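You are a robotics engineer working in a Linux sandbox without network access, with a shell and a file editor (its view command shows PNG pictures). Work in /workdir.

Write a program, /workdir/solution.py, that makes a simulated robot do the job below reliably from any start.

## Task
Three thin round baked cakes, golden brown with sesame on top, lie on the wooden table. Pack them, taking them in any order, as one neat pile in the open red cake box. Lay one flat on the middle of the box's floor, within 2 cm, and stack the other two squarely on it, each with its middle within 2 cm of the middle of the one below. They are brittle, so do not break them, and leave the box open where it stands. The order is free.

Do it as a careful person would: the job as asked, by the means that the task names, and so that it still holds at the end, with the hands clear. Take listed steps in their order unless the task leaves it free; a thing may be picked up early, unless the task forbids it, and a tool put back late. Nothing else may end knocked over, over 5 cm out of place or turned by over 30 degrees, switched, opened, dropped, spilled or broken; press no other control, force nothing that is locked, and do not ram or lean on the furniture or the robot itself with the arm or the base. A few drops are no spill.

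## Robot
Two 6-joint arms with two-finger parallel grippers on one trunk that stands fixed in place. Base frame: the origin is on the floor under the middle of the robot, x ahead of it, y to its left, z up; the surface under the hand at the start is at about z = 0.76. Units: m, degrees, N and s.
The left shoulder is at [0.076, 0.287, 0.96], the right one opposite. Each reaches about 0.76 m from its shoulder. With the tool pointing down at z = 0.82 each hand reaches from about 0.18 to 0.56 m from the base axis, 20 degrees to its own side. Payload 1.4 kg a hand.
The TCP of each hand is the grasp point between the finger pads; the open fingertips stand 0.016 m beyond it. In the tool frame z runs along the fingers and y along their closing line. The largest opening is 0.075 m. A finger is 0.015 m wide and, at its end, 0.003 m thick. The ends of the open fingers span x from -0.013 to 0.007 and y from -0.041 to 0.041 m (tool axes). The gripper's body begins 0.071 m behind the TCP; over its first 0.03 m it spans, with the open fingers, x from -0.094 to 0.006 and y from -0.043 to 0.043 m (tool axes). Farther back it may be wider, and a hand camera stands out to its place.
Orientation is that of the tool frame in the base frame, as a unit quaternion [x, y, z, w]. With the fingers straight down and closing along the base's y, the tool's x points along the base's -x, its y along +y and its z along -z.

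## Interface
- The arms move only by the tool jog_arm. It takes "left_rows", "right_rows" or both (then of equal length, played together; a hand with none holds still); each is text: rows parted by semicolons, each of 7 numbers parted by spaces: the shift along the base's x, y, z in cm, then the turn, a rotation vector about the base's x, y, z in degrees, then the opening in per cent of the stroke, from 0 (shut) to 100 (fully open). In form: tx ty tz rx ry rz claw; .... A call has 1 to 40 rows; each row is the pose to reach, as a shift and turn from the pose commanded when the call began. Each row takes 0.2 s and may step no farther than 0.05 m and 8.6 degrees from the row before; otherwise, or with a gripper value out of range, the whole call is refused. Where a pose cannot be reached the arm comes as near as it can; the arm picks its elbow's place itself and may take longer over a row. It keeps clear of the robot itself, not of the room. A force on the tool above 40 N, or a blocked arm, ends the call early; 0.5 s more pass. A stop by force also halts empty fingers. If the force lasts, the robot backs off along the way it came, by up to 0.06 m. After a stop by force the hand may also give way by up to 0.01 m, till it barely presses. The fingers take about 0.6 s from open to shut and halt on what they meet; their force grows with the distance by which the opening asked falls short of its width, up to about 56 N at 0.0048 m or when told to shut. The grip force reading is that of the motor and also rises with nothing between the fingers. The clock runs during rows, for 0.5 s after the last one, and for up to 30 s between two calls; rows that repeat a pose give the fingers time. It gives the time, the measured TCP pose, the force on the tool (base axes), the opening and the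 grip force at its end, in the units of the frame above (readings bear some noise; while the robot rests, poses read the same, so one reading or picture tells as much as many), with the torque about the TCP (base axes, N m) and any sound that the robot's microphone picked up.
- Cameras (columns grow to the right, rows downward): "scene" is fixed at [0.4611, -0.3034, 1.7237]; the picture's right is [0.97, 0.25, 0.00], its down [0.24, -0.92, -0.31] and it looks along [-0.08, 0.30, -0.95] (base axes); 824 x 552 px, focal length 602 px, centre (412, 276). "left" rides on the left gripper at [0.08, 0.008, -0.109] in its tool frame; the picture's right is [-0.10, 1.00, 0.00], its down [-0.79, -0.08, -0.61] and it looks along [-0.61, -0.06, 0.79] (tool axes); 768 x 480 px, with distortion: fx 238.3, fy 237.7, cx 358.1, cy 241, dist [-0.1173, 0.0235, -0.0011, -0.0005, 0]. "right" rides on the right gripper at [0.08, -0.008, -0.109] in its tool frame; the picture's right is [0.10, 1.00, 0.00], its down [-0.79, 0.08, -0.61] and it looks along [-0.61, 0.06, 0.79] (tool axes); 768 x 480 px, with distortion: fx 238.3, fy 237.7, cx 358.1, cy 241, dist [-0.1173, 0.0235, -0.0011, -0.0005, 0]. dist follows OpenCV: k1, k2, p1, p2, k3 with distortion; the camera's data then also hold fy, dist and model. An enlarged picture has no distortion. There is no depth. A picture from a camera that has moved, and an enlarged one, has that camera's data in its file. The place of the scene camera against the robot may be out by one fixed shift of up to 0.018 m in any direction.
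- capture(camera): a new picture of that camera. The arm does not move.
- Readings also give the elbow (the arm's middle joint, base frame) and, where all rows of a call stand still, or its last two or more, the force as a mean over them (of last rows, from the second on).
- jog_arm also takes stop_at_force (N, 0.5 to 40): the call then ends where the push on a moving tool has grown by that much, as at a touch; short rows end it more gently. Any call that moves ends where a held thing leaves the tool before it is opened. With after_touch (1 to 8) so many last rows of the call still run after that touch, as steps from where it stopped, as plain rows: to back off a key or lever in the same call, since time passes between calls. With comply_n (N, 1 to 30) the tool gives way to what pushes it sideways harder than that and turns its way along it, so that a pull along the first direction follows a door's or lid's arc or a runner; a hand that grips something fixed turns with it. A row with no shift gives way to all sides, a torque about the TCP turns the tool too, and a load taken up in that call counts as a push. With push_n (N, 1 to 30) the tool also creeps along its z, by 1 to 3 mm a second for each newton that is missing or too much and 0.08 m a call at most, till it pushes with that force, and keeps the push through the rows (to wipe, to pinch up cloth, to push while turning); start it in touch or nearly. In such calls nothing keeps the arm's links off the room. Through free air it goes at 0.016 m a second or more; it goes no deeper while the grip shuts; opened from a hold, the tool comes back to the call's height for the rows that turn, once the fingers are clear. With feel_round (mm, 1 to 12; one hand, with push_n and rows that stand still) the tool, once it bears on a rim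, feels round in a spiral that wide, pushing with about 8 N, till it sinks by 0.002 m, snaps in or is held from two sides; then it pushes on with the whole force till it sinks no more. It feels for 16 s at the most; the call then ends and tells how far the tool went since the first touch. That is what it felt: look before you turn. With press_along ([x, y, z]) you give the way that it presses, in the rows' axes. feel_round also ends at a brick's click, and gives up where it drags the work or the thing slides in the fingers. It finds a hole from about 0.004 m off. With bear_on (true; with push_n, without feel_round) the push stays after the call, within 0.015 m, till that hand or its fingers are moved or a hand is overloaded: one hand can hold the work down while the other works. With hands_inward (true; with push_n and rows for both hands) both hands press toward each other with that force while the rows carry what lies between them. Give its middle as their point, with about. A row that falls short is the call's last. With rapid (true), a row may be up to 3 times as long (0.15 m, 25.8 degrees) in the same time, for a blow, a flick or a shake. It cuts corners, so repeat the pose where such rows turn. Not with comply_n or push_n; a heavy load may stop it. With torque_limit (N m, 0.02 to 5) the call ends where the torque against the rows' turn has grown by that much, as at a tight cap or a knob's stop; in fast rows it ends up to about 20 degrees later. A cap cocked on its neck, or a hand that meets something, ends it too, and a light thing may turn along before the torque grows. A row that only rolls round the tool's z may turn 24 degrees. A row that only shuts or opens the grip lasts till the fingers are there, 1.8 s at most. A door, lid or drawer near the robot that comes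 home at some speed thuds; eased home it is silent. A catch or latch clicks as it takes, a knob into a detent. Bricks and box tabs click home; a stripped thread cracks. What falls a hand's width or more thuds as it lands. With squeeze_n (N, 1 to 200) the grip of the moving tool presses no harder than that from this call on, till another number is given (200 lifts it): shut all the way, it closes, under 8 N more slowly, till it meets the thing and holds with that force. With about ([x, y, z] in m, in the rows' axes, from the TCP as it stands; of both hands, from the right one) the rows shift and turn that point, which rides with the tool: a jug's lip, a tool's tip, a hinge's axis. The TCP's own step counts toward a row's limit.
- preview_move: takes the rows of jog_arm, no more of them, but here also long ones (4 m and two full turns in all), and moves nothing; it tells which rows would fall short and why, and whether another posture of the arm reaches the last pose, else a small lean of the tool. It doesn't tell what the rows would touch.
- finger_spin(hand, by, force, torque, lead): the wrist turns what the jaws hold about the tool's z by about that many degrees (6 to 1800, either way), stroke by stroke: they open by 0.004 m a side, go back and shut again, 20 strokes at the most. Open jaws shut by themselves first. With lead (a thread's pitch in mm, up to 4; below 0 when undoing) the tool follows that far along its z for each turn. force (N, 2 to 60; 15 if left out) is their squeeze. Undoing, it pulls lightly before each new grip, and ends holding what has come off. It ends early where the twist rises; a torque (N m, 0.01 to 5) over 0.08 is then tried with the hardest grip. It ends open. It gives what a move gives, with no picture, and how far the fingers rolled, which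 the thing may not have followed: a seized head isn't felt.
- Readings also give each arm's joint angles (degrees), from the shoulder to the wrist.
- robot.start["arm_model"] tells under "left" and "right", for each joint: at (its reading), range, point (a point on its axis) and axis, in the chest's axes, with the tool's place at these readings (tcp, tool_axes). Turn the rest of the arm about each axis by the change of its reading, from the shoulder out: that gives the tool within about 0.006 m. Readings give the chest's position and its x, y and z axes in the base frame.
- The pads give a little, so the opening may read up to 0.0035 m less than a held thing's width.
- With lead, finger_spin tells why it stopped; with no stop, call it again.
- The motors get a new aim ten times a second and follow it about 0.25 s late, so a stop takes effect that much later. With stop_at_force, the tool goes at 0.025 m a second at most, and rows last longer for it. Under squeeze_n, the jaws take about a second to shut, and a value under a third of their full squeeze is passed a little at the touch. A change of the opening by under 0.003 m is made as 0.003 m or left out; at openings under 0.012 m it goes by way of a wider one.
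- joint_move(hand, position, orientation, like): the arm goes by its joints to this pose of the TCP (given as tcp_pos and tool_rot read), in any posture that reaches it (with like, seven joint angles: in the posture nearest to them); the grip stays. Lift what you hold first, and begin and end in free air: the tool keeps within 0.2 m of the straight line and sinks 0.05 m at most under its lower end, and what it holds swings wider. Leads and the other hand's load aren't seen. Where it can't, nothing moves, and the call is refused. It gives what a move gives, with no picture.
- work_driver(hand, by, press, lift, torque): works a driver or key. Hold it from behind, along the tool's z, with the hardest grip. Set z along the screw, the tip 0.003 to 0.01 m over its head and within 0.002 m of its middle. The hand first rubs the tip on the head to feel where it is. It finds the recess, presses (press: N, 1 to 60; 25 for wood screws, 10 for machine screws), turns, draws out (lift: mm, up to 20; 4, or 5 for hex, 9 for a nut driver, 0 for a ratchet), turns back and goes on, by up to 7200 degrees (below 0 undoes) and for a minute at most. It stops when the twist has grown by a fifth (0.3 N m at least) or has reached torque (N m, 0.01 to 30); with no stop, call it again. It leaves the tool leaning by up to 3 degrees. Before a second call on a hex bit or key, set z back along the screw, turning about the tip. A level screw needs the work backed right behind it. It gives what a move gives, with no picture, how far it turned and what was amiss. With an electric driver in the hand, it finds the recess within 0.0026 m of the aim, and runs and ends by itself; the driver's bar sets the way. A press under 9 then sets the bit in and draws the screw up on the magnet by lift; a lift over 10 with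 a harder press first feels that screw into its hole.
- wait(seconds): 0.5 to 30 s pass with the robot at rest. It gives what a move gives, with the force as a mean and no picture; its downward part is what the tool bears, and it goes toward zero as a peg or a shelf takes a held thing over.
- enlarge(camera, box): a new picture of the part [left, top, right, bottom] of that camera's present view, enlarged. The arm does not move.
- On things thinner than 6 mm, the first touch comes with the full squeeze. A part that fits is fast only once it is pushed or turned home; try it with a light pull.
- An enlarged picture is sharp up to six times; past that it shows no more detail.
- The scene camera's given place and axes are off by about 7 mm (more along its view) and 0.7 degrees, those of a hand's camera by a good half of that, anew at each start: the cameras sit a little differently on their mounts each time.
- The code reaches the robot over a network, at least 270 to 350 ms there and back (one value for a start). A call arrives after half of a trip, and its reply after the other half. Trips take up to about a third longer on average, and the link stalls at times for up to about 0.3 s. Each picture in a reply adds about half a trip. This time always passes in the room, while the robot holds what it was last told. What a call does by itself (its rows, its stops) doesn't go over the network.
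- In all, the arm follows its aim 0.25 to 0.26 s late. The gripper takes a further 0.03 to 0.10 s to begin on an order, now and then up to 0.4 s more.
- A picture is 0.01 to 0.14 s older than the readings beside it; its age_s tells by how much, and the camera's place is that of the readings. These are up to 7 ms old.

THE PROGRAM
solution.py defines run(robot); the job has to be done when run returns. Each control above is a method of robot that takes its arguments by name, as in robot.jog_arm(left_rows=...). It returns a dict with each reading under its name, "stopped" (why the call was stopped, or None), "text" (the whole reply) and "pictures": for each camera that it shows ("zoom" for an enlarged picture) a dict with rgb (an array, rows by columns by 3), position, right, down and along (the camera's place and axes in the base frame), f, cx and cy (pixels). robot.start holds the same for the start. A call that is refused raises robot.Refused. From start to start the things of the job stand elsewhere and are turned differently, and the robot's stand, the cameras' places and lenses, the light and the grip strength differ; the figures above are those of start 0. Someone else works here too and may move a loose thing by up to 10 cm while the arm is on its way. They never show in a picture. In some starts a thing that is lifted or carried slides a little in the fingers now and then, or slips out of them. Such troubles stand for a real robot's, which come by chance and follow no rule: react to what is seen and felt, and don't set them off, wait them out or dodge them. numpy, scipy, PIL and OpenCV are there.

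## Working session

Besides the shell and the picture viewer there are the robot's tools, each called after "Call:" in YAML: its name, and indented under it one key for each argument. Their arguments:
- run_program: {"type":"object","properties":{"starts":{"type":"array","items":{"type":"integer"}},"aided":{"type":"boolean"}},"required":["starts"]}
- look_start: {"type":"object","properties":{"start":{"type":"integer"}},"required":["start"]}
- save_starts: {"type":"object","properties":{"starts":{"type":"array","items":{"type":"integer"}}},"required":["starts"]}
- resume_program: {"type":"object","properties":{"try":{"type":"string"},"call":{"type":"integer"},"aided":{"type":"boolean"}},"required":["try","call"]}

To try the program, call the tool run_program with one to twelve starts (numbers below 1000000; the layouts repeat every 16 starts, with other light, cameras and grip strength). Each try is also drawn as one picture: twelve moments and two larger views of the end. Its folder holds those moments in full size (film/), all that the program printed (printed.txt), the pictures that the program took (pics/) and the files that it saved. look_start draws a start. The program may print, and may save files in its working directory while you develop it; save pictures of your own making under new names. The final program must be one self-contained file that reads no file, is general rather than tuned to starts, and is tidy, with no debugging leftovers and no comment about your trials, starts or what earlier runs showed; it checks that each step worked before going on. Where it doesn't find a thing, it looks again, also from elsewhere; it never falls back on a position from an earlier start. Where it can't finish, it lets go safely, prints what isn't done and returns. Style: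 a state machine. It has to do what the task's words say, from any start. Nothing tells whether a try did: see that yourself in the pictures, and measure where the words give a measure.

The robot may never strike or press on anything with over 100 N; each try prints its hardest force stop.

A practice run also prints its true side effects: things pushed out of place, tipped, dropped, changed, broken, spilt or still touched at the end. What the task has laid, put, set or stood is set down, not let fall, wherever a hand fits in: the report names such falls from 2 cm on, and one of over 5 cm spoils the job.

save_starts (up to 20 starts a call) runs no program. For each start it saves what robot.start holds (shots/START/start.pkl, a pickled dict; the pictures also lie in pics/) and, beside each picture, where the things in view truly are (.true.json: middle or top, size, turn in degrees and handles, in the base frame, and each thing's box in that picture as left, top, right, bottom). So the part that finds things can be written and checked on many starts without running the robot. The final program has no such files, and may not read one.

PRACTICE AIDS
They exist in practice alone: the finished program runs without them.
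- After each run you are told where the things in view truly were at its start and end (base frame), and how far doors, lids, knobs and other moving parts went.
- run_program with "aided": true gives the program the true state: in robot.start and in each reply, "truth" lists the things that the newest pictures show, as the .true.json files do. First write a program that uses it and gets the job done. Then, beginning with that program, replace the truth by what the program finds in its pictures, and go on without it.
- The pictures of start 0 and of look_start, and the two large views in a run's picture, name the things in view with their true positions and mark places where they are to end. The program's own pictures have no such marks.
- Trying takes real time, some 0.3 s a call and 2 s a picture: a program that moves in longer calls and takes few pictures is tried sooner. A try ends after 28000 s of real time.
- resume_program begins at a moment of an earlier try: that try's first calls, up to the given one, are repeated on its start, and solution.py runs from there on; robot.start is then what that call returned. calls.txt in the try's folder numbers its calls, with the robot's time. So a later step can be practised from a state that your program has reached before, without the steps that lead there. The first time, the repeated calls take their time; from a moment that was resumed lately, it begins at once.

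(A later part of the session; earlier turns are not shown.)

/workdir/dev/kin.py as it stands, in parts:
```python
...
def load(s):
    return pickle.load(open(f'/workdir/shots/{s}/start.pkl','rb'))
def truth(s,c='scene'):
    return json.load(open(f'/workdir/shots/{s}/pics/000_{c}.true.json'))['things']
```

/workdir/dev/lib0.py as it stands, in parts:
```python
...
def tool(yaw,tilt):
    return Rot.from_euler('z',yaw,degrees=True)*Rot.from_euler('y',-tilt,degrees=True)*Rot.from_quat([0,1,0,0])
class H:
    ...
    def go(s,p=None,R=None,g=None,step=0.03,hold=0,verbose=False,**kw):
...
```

```bash
cd /workdir/runs/003_start0; ls pics/*.png; cat > /workdir/dev/mont.py <<'EOF'
import sys
from PIL import Image
out=sys.argv[1]; cols=int(sys.argv[2]); w=int(sys.argv[3]); fs=sys.argv[4:]
ims=[Image.open(f).convert('RGB') for f in fs]
ims=[i.resize((w,int(i.height*w/i.width)),Image.LANCZOS) for i in ims]
h=max(i.height for i in ims)
M=Image.new('RGB',(cols*w,h*((len(ims)+cols-1)//cols)))
for k,i in enumerate(ims): M.paste(i,((k%cols)*w,(k//cols)*h))
M.save(out)
EOF
python3 /workdir/dev/mont.py /workdir/pics/a.png 2 800 $(ls pics/*zoom.png | head -4); python3 /workdir/dev/mont.py /workdir/pics/b.png 3 600 $(ls pics/*left.png pics/*right.png | grep -v 000_) $(ls pics/*zoom.png | tail -1)
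```

```text
pics/000_left.png
pics/000_right.png
pics/000_scene.png
pics/001_zoom.png
pics/002_zoom.png
pics/004_zoom.png
pics/007_left.png
pics/008_right.png
pics/009_zoom.png
pics/011_left.png
pics/015_right.png
pics/018_right.png
pics/020_right.png
pics/022_right.png
pics/023_zoom.png
```

View /workdir/pics/a.png

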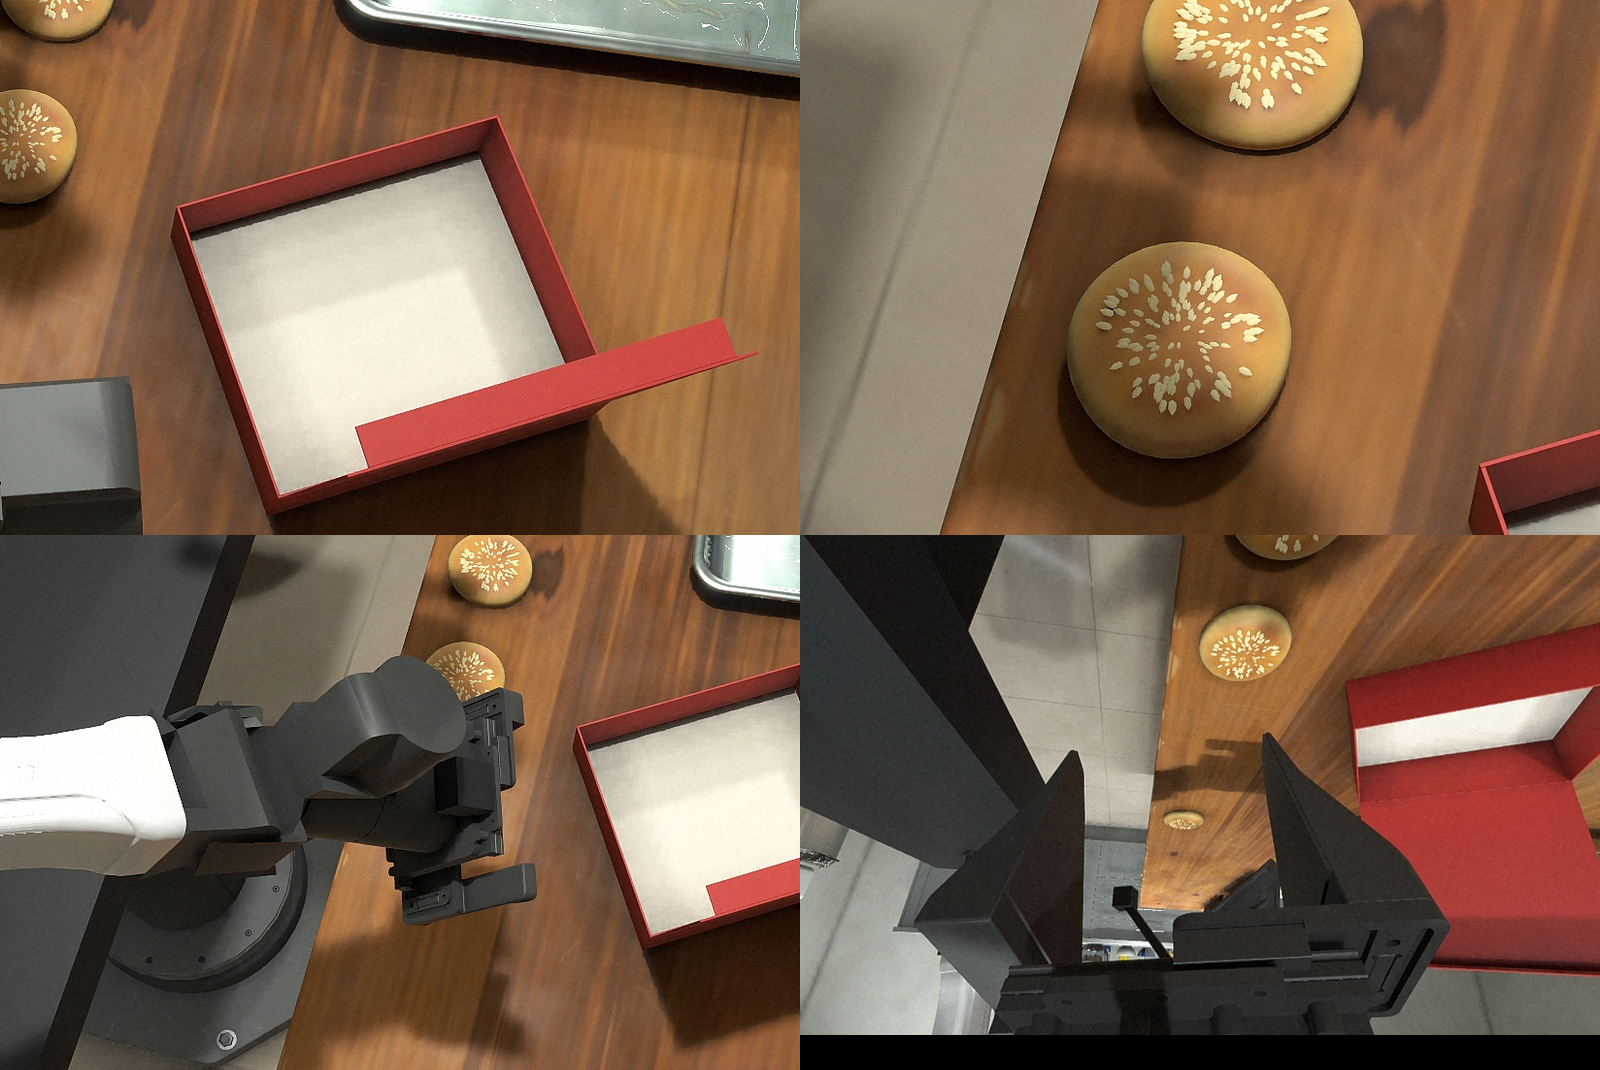

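View /workdir/pics/b.png

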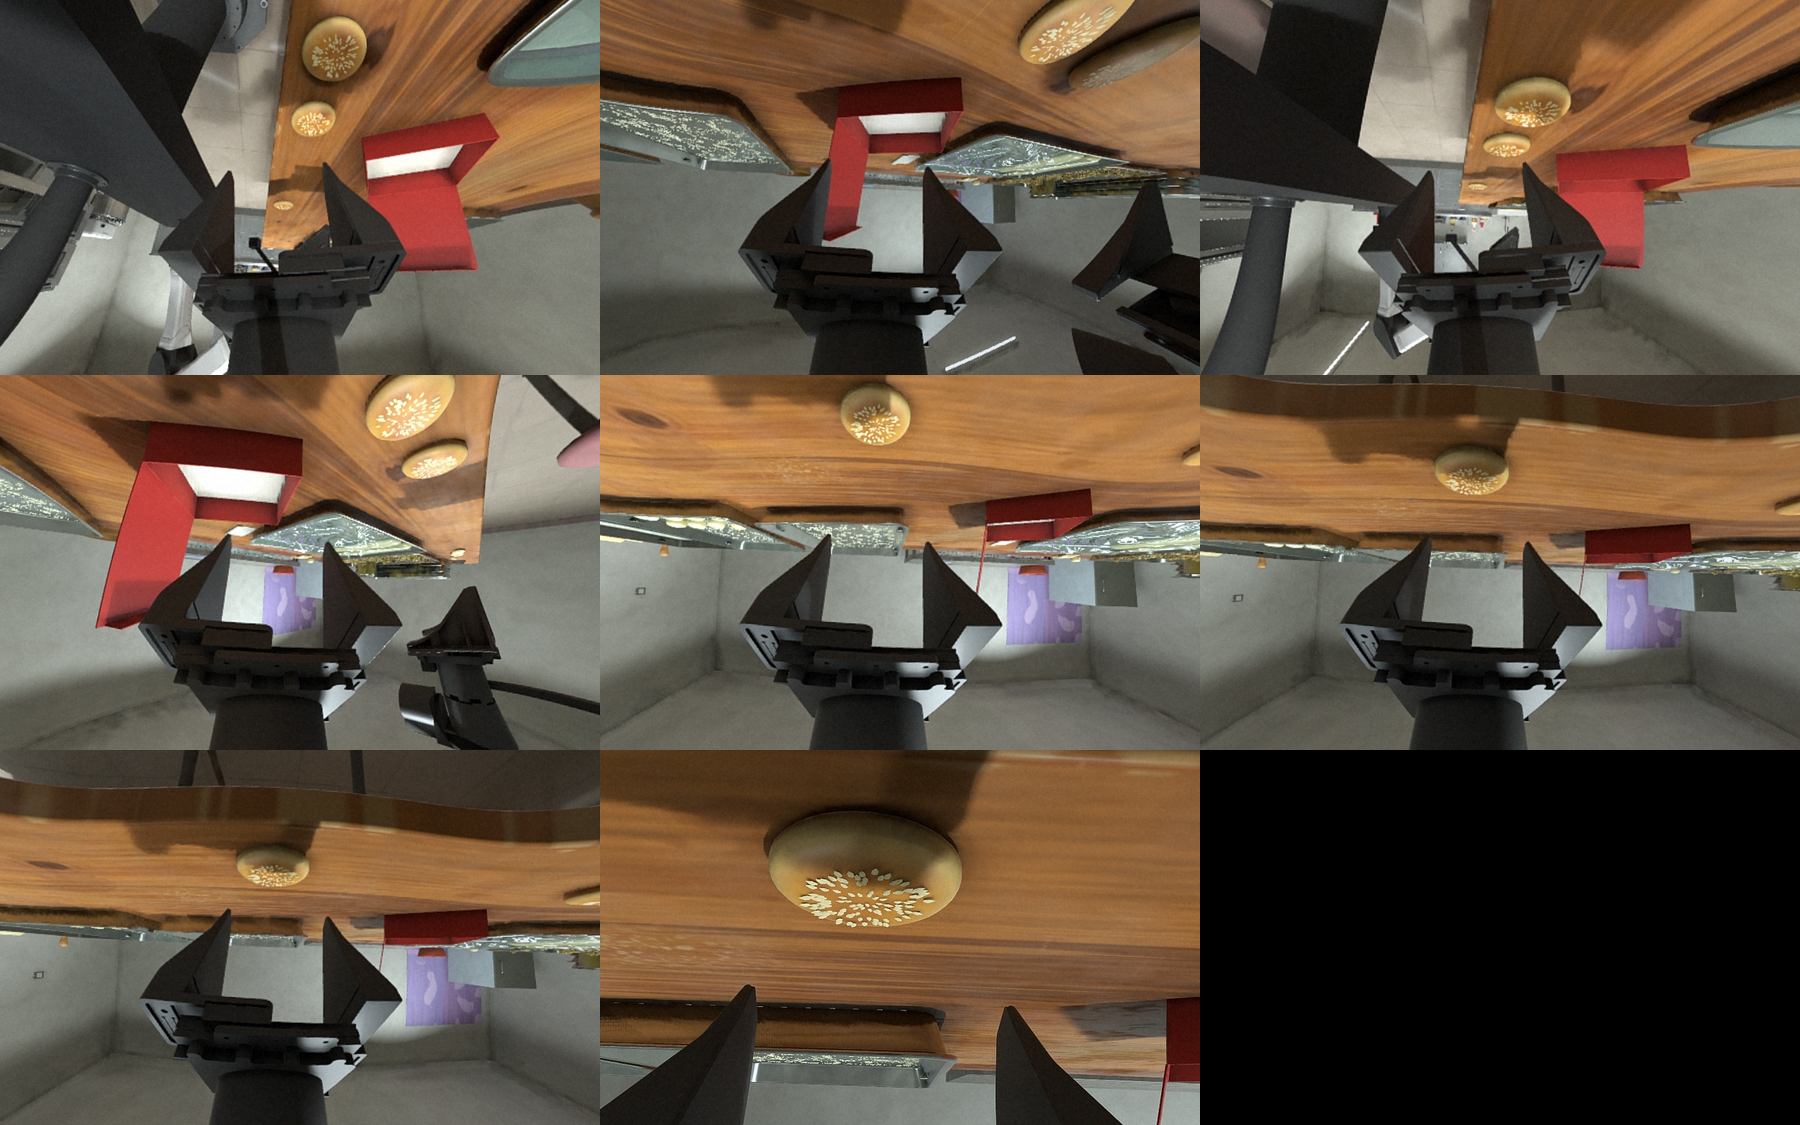

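```bash
cd /workdir; cat dev/lib0.py > solution.py; cat >> solution.py <<'EOF'
def pv(h,p,R):
    dp=np.array(p)-h.p; rv=(R*h.R.inv()).as_rotvec(degrees=True)
    o=h.r.preview_move(**{h.side+'_rows':' '.join('%.3f'%v for v in np.r_[dp*100,rv,100])})
    return o
def run(robot):
    h=H(robot,'right'); l=H(robot,'left')
    l.go([0.33,0.45,0.97],tool(0,20))
    h.go([0.42,-0.25,0.90],tool(0,45))
    o=pv(h,[0.45,-0.25,0.9],tool(0,45)); print(o)
    for p,yaw,t in [([0.31,-0.315,0.78],0,45),([0.31,-0.315,0.9],0,45),([0.33,-0.315,0.78],0,45),([0.33,-0.315,0.78],0,50),([0.31,-0.315,0.78],40,45),([0.31,-0.315,0.78],-40,45),([0.30,-0.19,0.78],25,50),([0.30,-0.19,0.85],25,50),([0.30,-0.19,0.78],60,50),([0.32,0.0,0.78],50,50),([0.32,0.0,0.86],50,50),
        ([0.72,-0.3,0.78],0,45),([0.73,-0.3,0.78],0,45),([0.74,-0.3,0.78],0,45),([0.74,-0.3,0.78],0,50),([0.75,-0.3,0.78],0,50),([0.76,-0.3,0.78],0,50),([0.75,-0.3,0.86],0,50),([0.67,-0.3,0.78],0,30),([0.68,-0.3,0.78],0,30)]:
        print(p,yaw,t,pv(h,p,tool(yaw,t))['text'][:420])
EOF
```

```text
(no output)
```

Call:
run_program:
  starts: [0]

```text
start 0: the program ran to its end; ended at 14 s after 23 calls; force stops 0; side effects: none; picture: runs/004_start0/film.png
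truly, at the start (base frame, m): baked cake middle [0.354, 0.189, 0.768], turned -10.0 degrees; cake box top [0.581, 0.028, 0.761], turned -149.0 degrees; baked cake middle [0.357, 0.083, 0.768], turned -22.0 degrees; baked cake middle [0.359, -0.318, 0.768], turned -102.0 degrees; cake box lid middle [0.631, -0.056, 0.903], turned to 98.1 degrees (shut 0.0, open 105.0); cake box middle [0.581, 0.028, 0.785], turned -149.0 degrees
truly, at the end (base frame, m): baked cake middle [0.354, 0.189, 0.768], turned -10.0 degrees; cake box top [0.581, 0.028, 0.761], turned -149.0 degrees; baked cake middle [0.357, 0.083, 0.768], turned -22.0 degrees; baked cake middle [0.359, -0.318, 0.768], turned -102.0 degrees; cake box lid middle [0.631, -0.056, 0.903], turned to 98.1 degrees (shut 0.0, open 105.0); cake box middle [0.581, 0.028, 0.785], turned -149.0 degrees; dough tray middle [0.682, 0.514, 0.776], turned 6.0 degrees; dough log middle [0.664, 0.61, 0.775]; plastic sheet middle [0.708, 0.459, 0.779], its own corners [[0.493, 0.648, 0.804], [0.544, 0.225, 0.766], [0.904, 0.249, 0.801], [0.866, 0.705, 0.798]], 93% lying open; dough log middle [0.657, 0.681, 0.776]
truly, parts that move: cake box lid turns from 0 (shut) to 105 (open) degrees: 98.1 at the start, 98.1 to 98.1 on the way, 98.1 at the end
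 'every row is in reach', 'every row is in reach': '', 'pictures': {}}
[0.31, -0.315, 0.78] 0 45 right hand would fall short: row 1 (row 1: the arm would meet the robot's body; short by 0.022 m and 0.0 degrees; no clear posture reaches the last pose from here; it does with the tool turned by [-15.0, 21.0, -15.0] degrees about the base axes)
[0.31, -0.315, 0.9] 0 45 every row is in reach
[0.33, -0.315, 0.78] 0 45 every row is in reach
[0.33, -0.315, 0.78] 0 50 every row is in reach
[0.31, -0.315, 0.78] 40 45 every row is in reach
[0.31, -0.315, 0.78] -40 45 every row is in reach
[0.3, -0.19, 0.78] 25 50 right hand would fall short: row 1 (row 1: the arm would meet the robot's body; short by 0.019 m and 3.0 degrees; no clear posture reaches the last pose from here; it does with the tool turned by [2.0, 12.0, 8.0] degrees about the base axes)
[0.3, -0.19, 0.85] 25 50 right hand would fall short: row 1 (row 1: the arm would meet the robot's body; short by 0.013 m and 2.0 degrees; no clear posture reaches the last pose from here; it does with the tool turned by [-11.0, 7.0, -8.0] degrees about the base axes)
[0.3, -0.19, 0.78] 60 50 every row is in reach
[0.32, 0.0, 0.78] 50 50 every row is in reach
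[0.32, 0.0, 0.86] 50 50 every row is in reach
[0.72, -0.3, 0.78] 0 45 every row is in reach
[0.73, -0.3, 0.78] 0 45 every row is in reach
[0.74, -0.3, 0.78] 0 45 right hand would fall short: row 1 (row 1: the arm is stretched; short by 0.007 m and 0.0 degrees; no clear posture reaches the last pose from here; it does with the tool turned by [15.0, -21.0, 15.0] degrees about the base axes)
[0.74, -0.3, 0.78] 0 50 every row is in reach
[0.75, -0.3, 0.78] 0 50 every row is in reach
[0.76, -0.3, 0.78] 0 50 right hand would fall short: row 1 (row 1: the arm is stretched; short by 0.009 m and 0.0 degrees; no clear posture reaches the last pose from here; it does with the tool turned by [0.0, -30.0, 0.0] degrees about the base axes)
[0.75, -0.3, 0.86] 0 50 right hand would fall short: row 1 (row 1: the arm is stretched; short by 0.007 m and 0.0 degrees; no clear posture reaches the last pose from here; it does with the tool turned by [0.0, -15.0, 0.0] degrees about the base axes)
[0.67, -0.3, 0.78] 0 30 every row is in reach
[0.68, -0.3, 0.78] 0 30 right hand would fall short: row 1 (row 1: the arm is stretched; short by 0.005 m and 0.0 degrees; no clear posture reaches the last pose from here; it does with the tool turned by [9.0, -11.0, 5.0] degrees about the base axes)
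```

```bash
cd /workdir; cat runs/004_start0/printed.txt | cut -c1-500
```

```text
t 3.1 left cmd [0.33 0.45 0.97] meas [0.3273 0.4469 0.9692] rerr [-0.1  0.4 -0.1] F [-2.0, -2.5, -1.1] w 0.075 0.0 stop None []
t 5.8 right cmd [ 0.42 -0.25  0.9 ] meas [ 0.4193 -0.2484  0.8983] rerr [0.2 0.6 0.1] F [4.8, 2.7, 0.5] w 0.075 0.1 stop None []
{'stopped': None, 'text': 'every row is in reach', 'every row is in reach': '', 'pictures': {}}
[0.31, -0.315, 0.78] 0 45 right hand would fall short: row 1 (row 1: the arm would meet the robot's body; short by 0.022 m and 0.0 degrees; no clear posture reaches the last pose from here; it does with the tool turned by [-15.0, 21.0, -15.0] degrees about the base axes)
[0.31, -0.315, 0.9] 0 45 every row is in reach
[0.33, -0.315, 0.78] 0 45 every row is in reach
[0.33, -0.315, 0.78] 0 50 every row is in reach
[0.31, -0.315, 0.78] 40 45 every row is in reach
[0.31, -0.315, 0.78] -40 45 every row is in reach
[0.3, -0.19, 0.78] 25 50 right hand would fall short: row 1 (row 1: the arm would meet the robot's body; short by 0.019 m and 3.0 degrees; no clear posture reaches the last pose from here; it does with the tool turned by [2.0, 12.0, 8.0] degrees about the base axes)
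[0.3, -0.19, 0.85] 25 50 right hand would fall short: row 1 (row 1: the arm would meet the robot's body; short by 0.013 m and 2.0 degrees; no clear posture reaches the last pose from here; it does with the tool turned by [-11.0, 7.0, -8.0] degrees about the base axes)
[0.3, -0.19, 0.78] 60 50 every row is in reach
[0.32, 0.0, 0.78] 50 50 every row is in reach
[0.32, 0.0, 0.86] 50 50 every row is in reach
[0.72, -0.3, 0.78] 0 45 every row is in reach
[0.73, -0.3, 0.78] 0 45 every row is in reach
[0.74, -0.3, 0.78] 0 45 right hand would fall short: row 1 (row 1: the arm is stretched; short by 0.007 m and 0.0 degrees; no clear posture reaches the last pose from here; it does with the tool turned by [15.0, -21.0, 15.0] degrees about the base axes)
[0.74, -0.3, 0.78] 0 50 every row is in reach
[0.75, -0.3, 0.78] 0 50 every row is in reach
[0.76, -0.3, 0.78] 0 50 right hand would fall short: row 1 (row 1: the arm is stretched; short by 0.009 m and 0.0 degrees; no clear posture reaches the last pose from here; it does with the tool turned by [0.0, -30.0, 0.0] degrees about the base axes)
[0.75, -0.3, 0.86] 0 50 right hand would fall short: row 1 (row 1: the arm is stretched; short by 0.007 m and 0.0 degrees; no clear posture reaches the last pose from here; it does with the tool turned by [0.0, -15.0, 0.0] degrees about the base axes)
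[0.67, -0.3, 0.78] 0 30 every row is in reach
[0.68, -0.3, 0.78] 0 30 right hand would fall short: row 1 (row 1: the arm is stretched; short by 0.005 m and 0.0 degrees; no clear posture reaches the last pose from here; it does with the tool turned by [9.0, -11.0, 5.0] degrees about the base axes)
```

```bash
cd /workdir; cat dev/lib0.py > solution.py; cat >> solution.py <<'EOF'
def proj(p,P):
    X=np.array([p['right'],p['down'],p['along']])@(np.array(P)-p['position'])
    return np.array([p['cx']+p['f']*X[0]/X[2],p['cy']+p['f']*X[1]/X[2]])
def zoom(robot,P,r):
    u=proj(robot.start['pictures']['scene'],P)
    return robot.enlarge(camera='scene',box=[int(max(0,u[0]-r)),int(max(0,u[1]-r*.7)),int(min(824,u[0]+r)),int(min(552,u[1]+r*.7))])
def run(robot):
    h=H(robot,'right'); l=H(robot,'left')
    log=[]
    l.go([0.33,0.45,0.97],tool(0,20))
    h.go([0.45,-0.2,1.05],tool(0,45))
    o=h.go([0.66,-0.16,1.1],tool(15,90))
    log.append((o,zoom(robot,[0.56,-0.18,1.1],170)))
    R=tool(15,90)*Rot.from_euler('z',90,degrees=True)
    o=h.go([0.66,-0.20,1.1],R)
    log.append((o,zoom(robot,[0.56,-0.18,1.1],170)))
    h.go([0.45,-0.2,1.05],tool(0,45))
    h.go([0.42,-0.3,0.92],tool(0,0))
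    for g in [100,50,0]:
        o=h.go(g=g,hold=3)
        log.append((o,robot.enlarge(camera='right',box=[160,150,560,400])))
    pickle.dump(log,open('log.pkl','wb'))
EOF
```

```text
(no output)
```

Call:
run_program:
  starts: [4]
  aided: true

```text
start 4: the program ran to its end; ended at 25 s after 14 calls; force stops 0; side effects: none; picture: runs/005_start4/film.png
truly, at the start (base frame, m): baked cake middle [0.475, 0.197, 0.768], turned -98.0 degrees; cake box top [0.674, 0.002, 0.761], turned -141.0 degrees; baked cake middle [0.434, -0.069, 0.768], turned 168.0 degrees; baked cake middle [0.367, -0.255, 0.768], turned -178.0 degrees
truly, at the end (base frame, m): baked cake middle [0.475, 0.197, 0.768], turned -98.0 degrees; cake box top [0.674, 0.002, 0.761], turned -141.0 degrees; baked cake middle [0.434, -0.069, 0.768], turned 168.0 degrees; baked cake middle [0.367, -0.255, 0.768], turned -178.0 degrees; cake box lid middle [0.736, -0.074, 0.903], turned to 98.1 degrees (shut 0.0, open 105.0); cake box middle [0.674, 0.002, 0.785], turned -141.0 degrees; dough tray middle [0.682, 0.564, 0.776], turned 6.0 degrees; plastic sheet middle [0.708, 0.509, 0.779], its own corners [[0.493, 0.698, 0.804], [0.544, 0.275, 0.766], [0.904, 0.299, 0.801], [0.866, 0.755, 0.798]], 93% lying open; dough log middle [0.664, 0.66, 0.775]
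truly, parts that move: cake box lid turns from 0 (shut) to 105 (open) degrees: 98.1 at the start, 98.1 to 98.1 on the way, 98.1 at the end
t 1.5 left cmd [0.33 0.45 0.97] meas [0.3305 0.4509 0.9704] rerr [ 0.5  0.5 -0.4] F [4.4, 2.9, 3.1] w 0.0752 0.0 stop None []
t 3.9 right cmd [ 0.45 -0.2   1.05] meas [ 0.4502 -0.1962  1.0475] rerr [0.4 0.8 0.3] F [1.0, 1.2, 0.4] w 0.0752 0.0 stop None []
t 6.4 right cmd [ 0.66 -0.16  1.1 ] meas [ 0.6559 -0.1601  1.0988] rerr [0.2 0.5 0. ] F [-5.1, 0.8, 0.7] w 0.0752 0.0 stop None []
t 10.7 right cmd [ 0.66 -0.2   1.1 ] meas [ 0.6591 -0.1987  1.107 ] rerr [-0.3 -0.6 -0.3] F [-2.9, -0.2, 1.8] w 0.0752 0.0 stop None []
t 15.2 right cmd [ 0.45 -0.2   1.05] meas [ 0.4526 -0.2003  1.0465] rerr [ 0.7  0.1 -0.1] F [4.9, 1.0, 1.6] w 0.0752 0.0 stop None []
t 17.7 right cmd [ 0.42 -0.3   0.92] meas [ 0.418  -0.3001  0.9223] rerr [-0.1 -0.3 -0.2] F [-6.4, 1.1, -1.8] w 0.0752 0.1 stop None []
t 19.3 right cmd [ 0.42 -0.3   0.92] meas [ 0.4181 -0.3002  0.9223] rerr [-0.1 -0.5 -0.2] F [-5.0, 0.5, -2.2] w 0.0752 0.0 stop None []
t 21.6 right cmd [ 0.42 -0.3   0.92] meas [ 0.4178 -0.3003  0.9218] rerr [-0.2 -0.2 -0.2] F [-4.6, 0.7, -1.2] w 0.038 0.1 stop None []
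t 24.1 right cmd [ 0.42 -0.3   0.92] meas [ 0.4179 -0.3003  0.9221] rerr [-0.2 -0.1 -0.2] F [-5.0, 0.7, -1.5] w 0.0 39.9 stop None []
```

```bash
cd /workdir; cat > dev/t2.py <<'EOF'
import pickle,numpy as np,cv2
from scipy.spatial.transform import Rotation as Rot
log=pickle.load(open('runs/005_start4/log.pkl','rb'))
def proj(p,P):
    X=np.array([p['right'],p['down'],p['along']])@(np.array(P)-p['position'])
    return np.array([p['cx']+p['f']*X[0]/X[2],p['cy']+p['f']*X[1]/X[2]])
ims=[]
for k in range(2):
    o,z=log[k]; p=z['pictures']['zoom']; im=np.clip(255*(p['rgb']/255.)**0.6,0,255).astype(np.uint8)
    R=Rot.from_quat(o['right_tool_rot']).as_matrix(); t=np.array(o['right_tcp_pos'])
    for a in np.arange(-0.14,0.121,0.02):
        for zz in np.arange(-0.30,0.021,0.02):
            P=[-0.044,a,zz] if k==0 else [a,0,zz]
            u=proj(p,t+R@P); cv2.circle(im,tuple(np.round(u).astype(int)),3 if abs(a)<1e-6 or abs(zz)<1e-6 else 1,(0,255,0),-1)
    ims.append(im)
cv2.imwrite('pics/a.png',np.hstack(ims)[...,::-1])
cv2.imwrite('pics/b.png',np.hstack([np.clip(255*(log[k][1]['pictures']['zoom']['rgb']/255.)**0.6,0,255).astype(np.uint8) for k in (2,4)])[...,::-1])
EOF
python3 dev/t2.py
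```

```text
(no output)
```

View /workdir/pics/a.png

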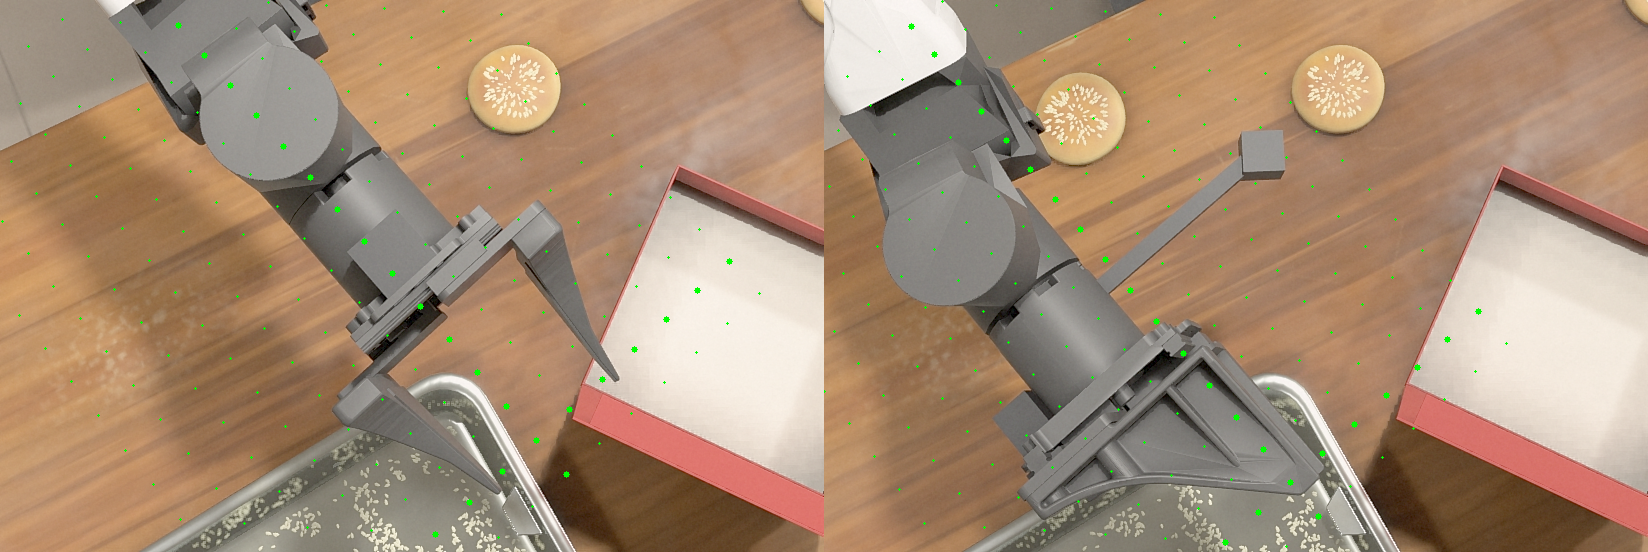

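View /workdir/pics/b.png

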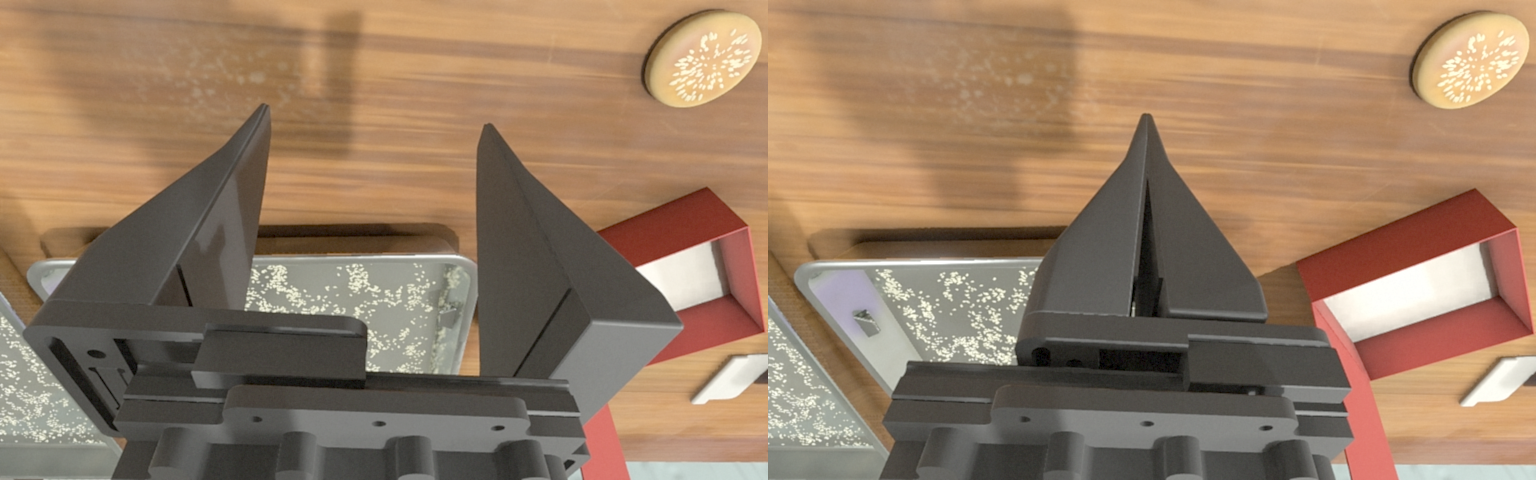

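```bash
cd /workdir/dev; cat > vis.py <<'EOF'
import numpy as np, cv2
from scipy.spatial.transform import Rotation
from scipy import ndimage, optimize

TABLE_Z = 0.76
DIM = dict(a=0.095,b=0.085,h=0.05,t=0.002,lid=0.172,ang=98.1,flap=0.028,inset=0.006,floor=0.002,la=0.095)

def rot(vec):
    return Rotation.from_rotvec(vec).as_matrix()

class Pose:
    def __init__(self, pos, mat):
        self.pos, self.mat = np.array(pos, float), np.array(mat, float)
    def apply(self, pts):
        return np.asarray(pts) @ self.mat.T + self.pos
    def local(self, pts):
        return (np.asarray(pts) - self.pos) @ self.mat
    def nudged(self, step):
        return Pose(self.pos + step[:3], rot(step[3:]) @ self.mat)

class View:
    def __init__(self, pic):
        self.pose = Pose(pic['position'], Rotation.from_matrix(np.array([pic['right'], pic['down'], pic['along']]).T).as_matrix())
        self.f, self.centre = pic['f'], np.array([pic['cx'], pic['cy']]) - 0.5
        rgb = pic['rgb']
        if 'dist' in pic:
            lens = np.array([[self.f, 0, self.centre[0]], [0, pic['fy'], self.centre[1]], [0, 0, 1]])
            self.centre = self.centre + (80, 40)
            flat = np.array([[self.f, 0, self.centre[0]], [0, self.f, self.centre[1]], [0, 0, 1]])
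            maps = cv2.initUndistortRectifyMap(lens, np.array(pic['dist'], float), None, flat, (rgb.shape[1] + 160, rgb.shape[0] + 80), cv2.CV_32FC1)
            rgb = cv2.remap(rgb, *maps, cv2.INTER_LINEAR)
        self.rgb = rgb.astype(np.float32)
        self.size = np.array(rgb.shape[1::-1])
    def project(self, pts):
        q = self.pose.local(pts)
        return self.centre + self.f * q[..., :2] / np.maximum(q[..., 2:], 1e-3)
    def on_level(self, px, z):
        ray = self.pose.mat @ np.append((np.asarray(px) - self.centre) / self.f, 1)
        return self.pose.pos + ray * (z - self.pose.pos[2]) / ray[2]
    def polygon(self, pts, near=0.012):
        depth = self.pose.local(pts)[:, 2] - near
        kept = []
        for i in range(len(pts)):
            if depth[i - 1] * depth[i] < 0:
                kept.append(pts[i] + (pts[i - 1] - pts[i]) * depth[i] / (depth[i] - depth[i - 1]))
            if depth[i] >= 0:
                kept.append(pts[i])
        return self.project(np.array(kept)) if len(kept) > 2 else None

def sample(img, px):
    px = px.astype(np.float32)
    return cv2.remap(img, px[..., 0], px[..., 1], cv2.INTER_LINEAR, borderMode=cv2.BORDER_CONSTANT)

def redness(rgb):
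    r, g, b = np.moveaxis(cv2.GaussianBlur(rgb, (0, 0), 0.7), -1, 0)
    return np.clip((r - g - 1.2 * np.abs(g - b)) / (r + 12) / 0.45, 0, 1)

def rect(a, b, z):
    return np.array([[-a, -b, z], [a, -b, z], [a, b, z], [-a, b, z]])

def box_faces(D=DIM):
    foot, rim = rect(D['a'], D['b'], 0), rect(D['a'], D['b'], D['h'])
    walls = [np.array([foot[i - 1], foot[i], rim[i], rim[i - 1]]) for i in range(4)]
    an = np.radians(D['ang'])
    up, out = np.array([0, -np.cos(an), np.sin(an)]), np.array([0, -np.sin(an), -np.cos(an)])
    hinge = np.array([0, D['b'], D['h']]); top = hinge + D['lid'] * up
    x = np.array([D['la'], 0, 0]); fx = np.array([D['a'] - D['inset'], 0, 0])
    lid = np.array([hinge - x, hinge + x, top + x, top - x])
    flap = np.array([top - fx, top + fx, top + fx + D['flap'] * out, top - fx + D['flap'] * out])
    return dict(shell=walls + [rim], mouth=rect(D['a'] - D['t'], D['b'] - D['t'], D['h']), floor=rect(D['a'] - D['t'], D['b'] - D['t'], D['floor']), lid=[lid, flap])

def draw_box(view, pose, F, scale=1.0):
    shape = tuple((view.size[::-1] * scale).astype(int))
    def fill(faces):
        img = np.zeros(shape, np.uint8)
        for face in faces:
            px = view.polygon(pose.apply(face))
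            if px is not None:
                cv2.fillConvexPoly(img, np.round(((px + 0.5) * scale - 0.5) * 16).astype(np.int32), 1, shift=4)
        return img
    lid = fill(F['lid'])
    floor = fill([F['mouth']]) & fill([F['floor']]) & ~lid & (pose.local(view.pose.pos)[2] > F['mouth'][0, 2])
    return (fill(F['shell']) | lid) & ~floor, floor

def box_edges(F):
    pts, dirs = [], []
    for face in F['shell'][:4] + [F['mouth'], F['floor']] + F['lid']:
        for p, q in zip(face, np.roll(face, 1, 0)):
            n = max(3, int(np.linalg.norm(q - p) / 0.004))
            pts.append(p + np.outer((np.arange(n) + 0.5) / n, q - p)); dirs.append(np.tile((q - p) / np.linalg.norm(q - p), (n, 1)))
    return np.vstack(pts), np.vstack(dirs)

def box_outline(view, pose, F):
    pts, dirs = box_edges(F)
    px = view.project(pose.apply(pts))
    along = view.project(pose.apply(pts + 1e-4 * dirs)) - px
    normal = along[:, ::-1] * (1, -1) / (np.linalg.norm(along, axis=1, keepdims=True) + 1e-12)
    red = draw_box(view, pose, F, 2.0)[0].astype(np.float32)
    side = [sample(red, ((px + k * 0.9 * normal + 0.5) * 2 - 0.5)[None])[0] for k in (-1, 1)]
    change = side[0] - side[1]
    keep = (np.abs(change) > 0.8) & (view.pose.local(pose.apply(pts))[:, 2] > 0.02) & np.all((px > 4) & (px < view.size - 4), axis=1)
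    return pts[keep], (normal * np.sign(change)[:, None])[keep]

def find_steps(img, px, normal, reach, width=2):
    offs = np.arange(-reach - width, reach + width + 0.01, 0.5)
    prof = sample(img, px[:, None] + offs[:, None] * normal[:, None])
    k = int(width * 2)
    kernel = np.r_[np.ones(k), 0, -np.ones(k)] / k
    resp = ndimage.correlate1d(prof, kernel, axis=1)[:, k:-k]; offs = offs[k:-k]
    best = np.argmax(resp * (1 - 0.3 * (offs / reach) ** 2), axis=1).clip(1, len(offs) - 2)
    a, b, c = (resp[np.arange(len(px)), best + d] for d in (-1, 0, 1))
    return offs[best] + 0.5 * np.clip(0.5 * (c - a) / np.maximum(2 * b - a - c, 1e-6), -1, 1), b

def fit_step(view, pose, pts, normal, shift, weight, prior, sigma, scale):
    base = view.project(pose.apply(pts))
    jac = np.stack([((view.project(pose.nudged(d * 1e-5).apply(pts)) - base) * normal).sum(1) / 1e-5 for d in np.eye(6)], 1)
    away = np.r_[pose.pos - prior.pos, Rotation.from_matrix(pose.mat @ prior.mat.T).as_rotvec()]
    step = np.zeros(6)
    for _ in range(5):
        w = weight / (1 + ((shift - jac @ step) / scale) ** 2) / (scale * 3) ** 2
        step = np.linalg.solve(jac.T @ (jac * w[:, None]) + np.diag(1 / sigma ** 2), jac.T @ (w * shift) - away / sigma ** 2)
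    return pose.nudged(step), shift - jac @ step

def refine_box(view, pose, sigma, F, reaches=(12,8,5,3,3,2), prior=None):
    red = redness(view.rgb); prior = prior or pose
    for reach in reaches:
        pts, normal = box_outline(view, pose, F)
        px = view.project(pose.apply(pts))
        shift, strength = find_steps(red, px, normal, reach)
        outside = sample(view.rgb.max(2), (px + (shift[:, None] + 2) * normal)[None])[0]
        weight = (strength > 0.25) * (outside > 15)
        pose, resid = fit_step(view, pose, pts, normal, shift, weight, prior, sigma, max(0.7, reach / 4))
    return pose, np.mean(weight * (np.abs(resid) < 1.2)), (pts, normal, resid, weight)
EOF
cat > t3.py <<'EOF'
from kin import load,truth
from vis import *
import json
def boxtruth(s):
    th=[t for t in truth(s) if t['name']=='cake box' and 'top' in t][0]
    return Pose([*th['top'][:2],0.76],rot([0,0,np.radians(th['yaw'])]))
def pic(path):
    p=json.load(open(path+'.json')); p['rgb']=cv2.imread(path+'.png')[...,::-1].copy(); return p
if __name__=='__main__':
    F=box_faces(); ims=[]
    sig=np.array([.03,.03,.02,.02,.02,.1])
    for path,sg,sh in [('../runs/003_start0/pics/001_zoom',sig,[-.005,-.025,0]),('../runs/003_start0/pics/015_right',np.array([.03,.03,.02,.1,.1,.1]),[0,0,0]),('../runs/003_start0/pics/007_left',np.array([.03,.03,.02,.1,.1,.1]),[0,0,0])]:
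        v=View(pic(path)); p=boxtruth(0); p.pos+=sh
        p,q,(pts,n,res,w)=refine_box(v,p,sg,F,(30,20,12,8,5,3,3,2))
        print(p.pos,Rotation.from_matrix(p.mat).as_euler('ZYX',degrees=True),q)
        im=v.rgb.astype(np.uint8).copy()
        for u,ww,r in zip(v.project(p.apply(pts)),w,res): cv2.circle(im,tuple(np.round(u).astype(int)),1,(0,255,0) if ww and abs(r)<1.2 else (0,0,255),-1)
        ims.append(cv2.resize(im,(824,520))); ims.append(cv2.resize(np.dstack([redness(v.rgb)*255]*3).astype(np.uint8),(824,520)))
    cv2.imwrite('../pics/a.png',np.vstack([np.hstack(ims[i:i+2]) for i in (0,2)])[...,::-1])
EOF
python3 t3.py
```

```text
[0.58009403 0.00780361 0.75300297] [-148.64273197    0.76746671    0.73022046] 0.6976241900647948
[0.5839918  0.02893348 0.75185159] [-145.81797676   -1.04423362    1.55385598] 0.7922330097087379
[0.59344637 0.00503969 0.80072668] [-149.38041377    4.68206553    5.19668466] 0.8705882352941177
```

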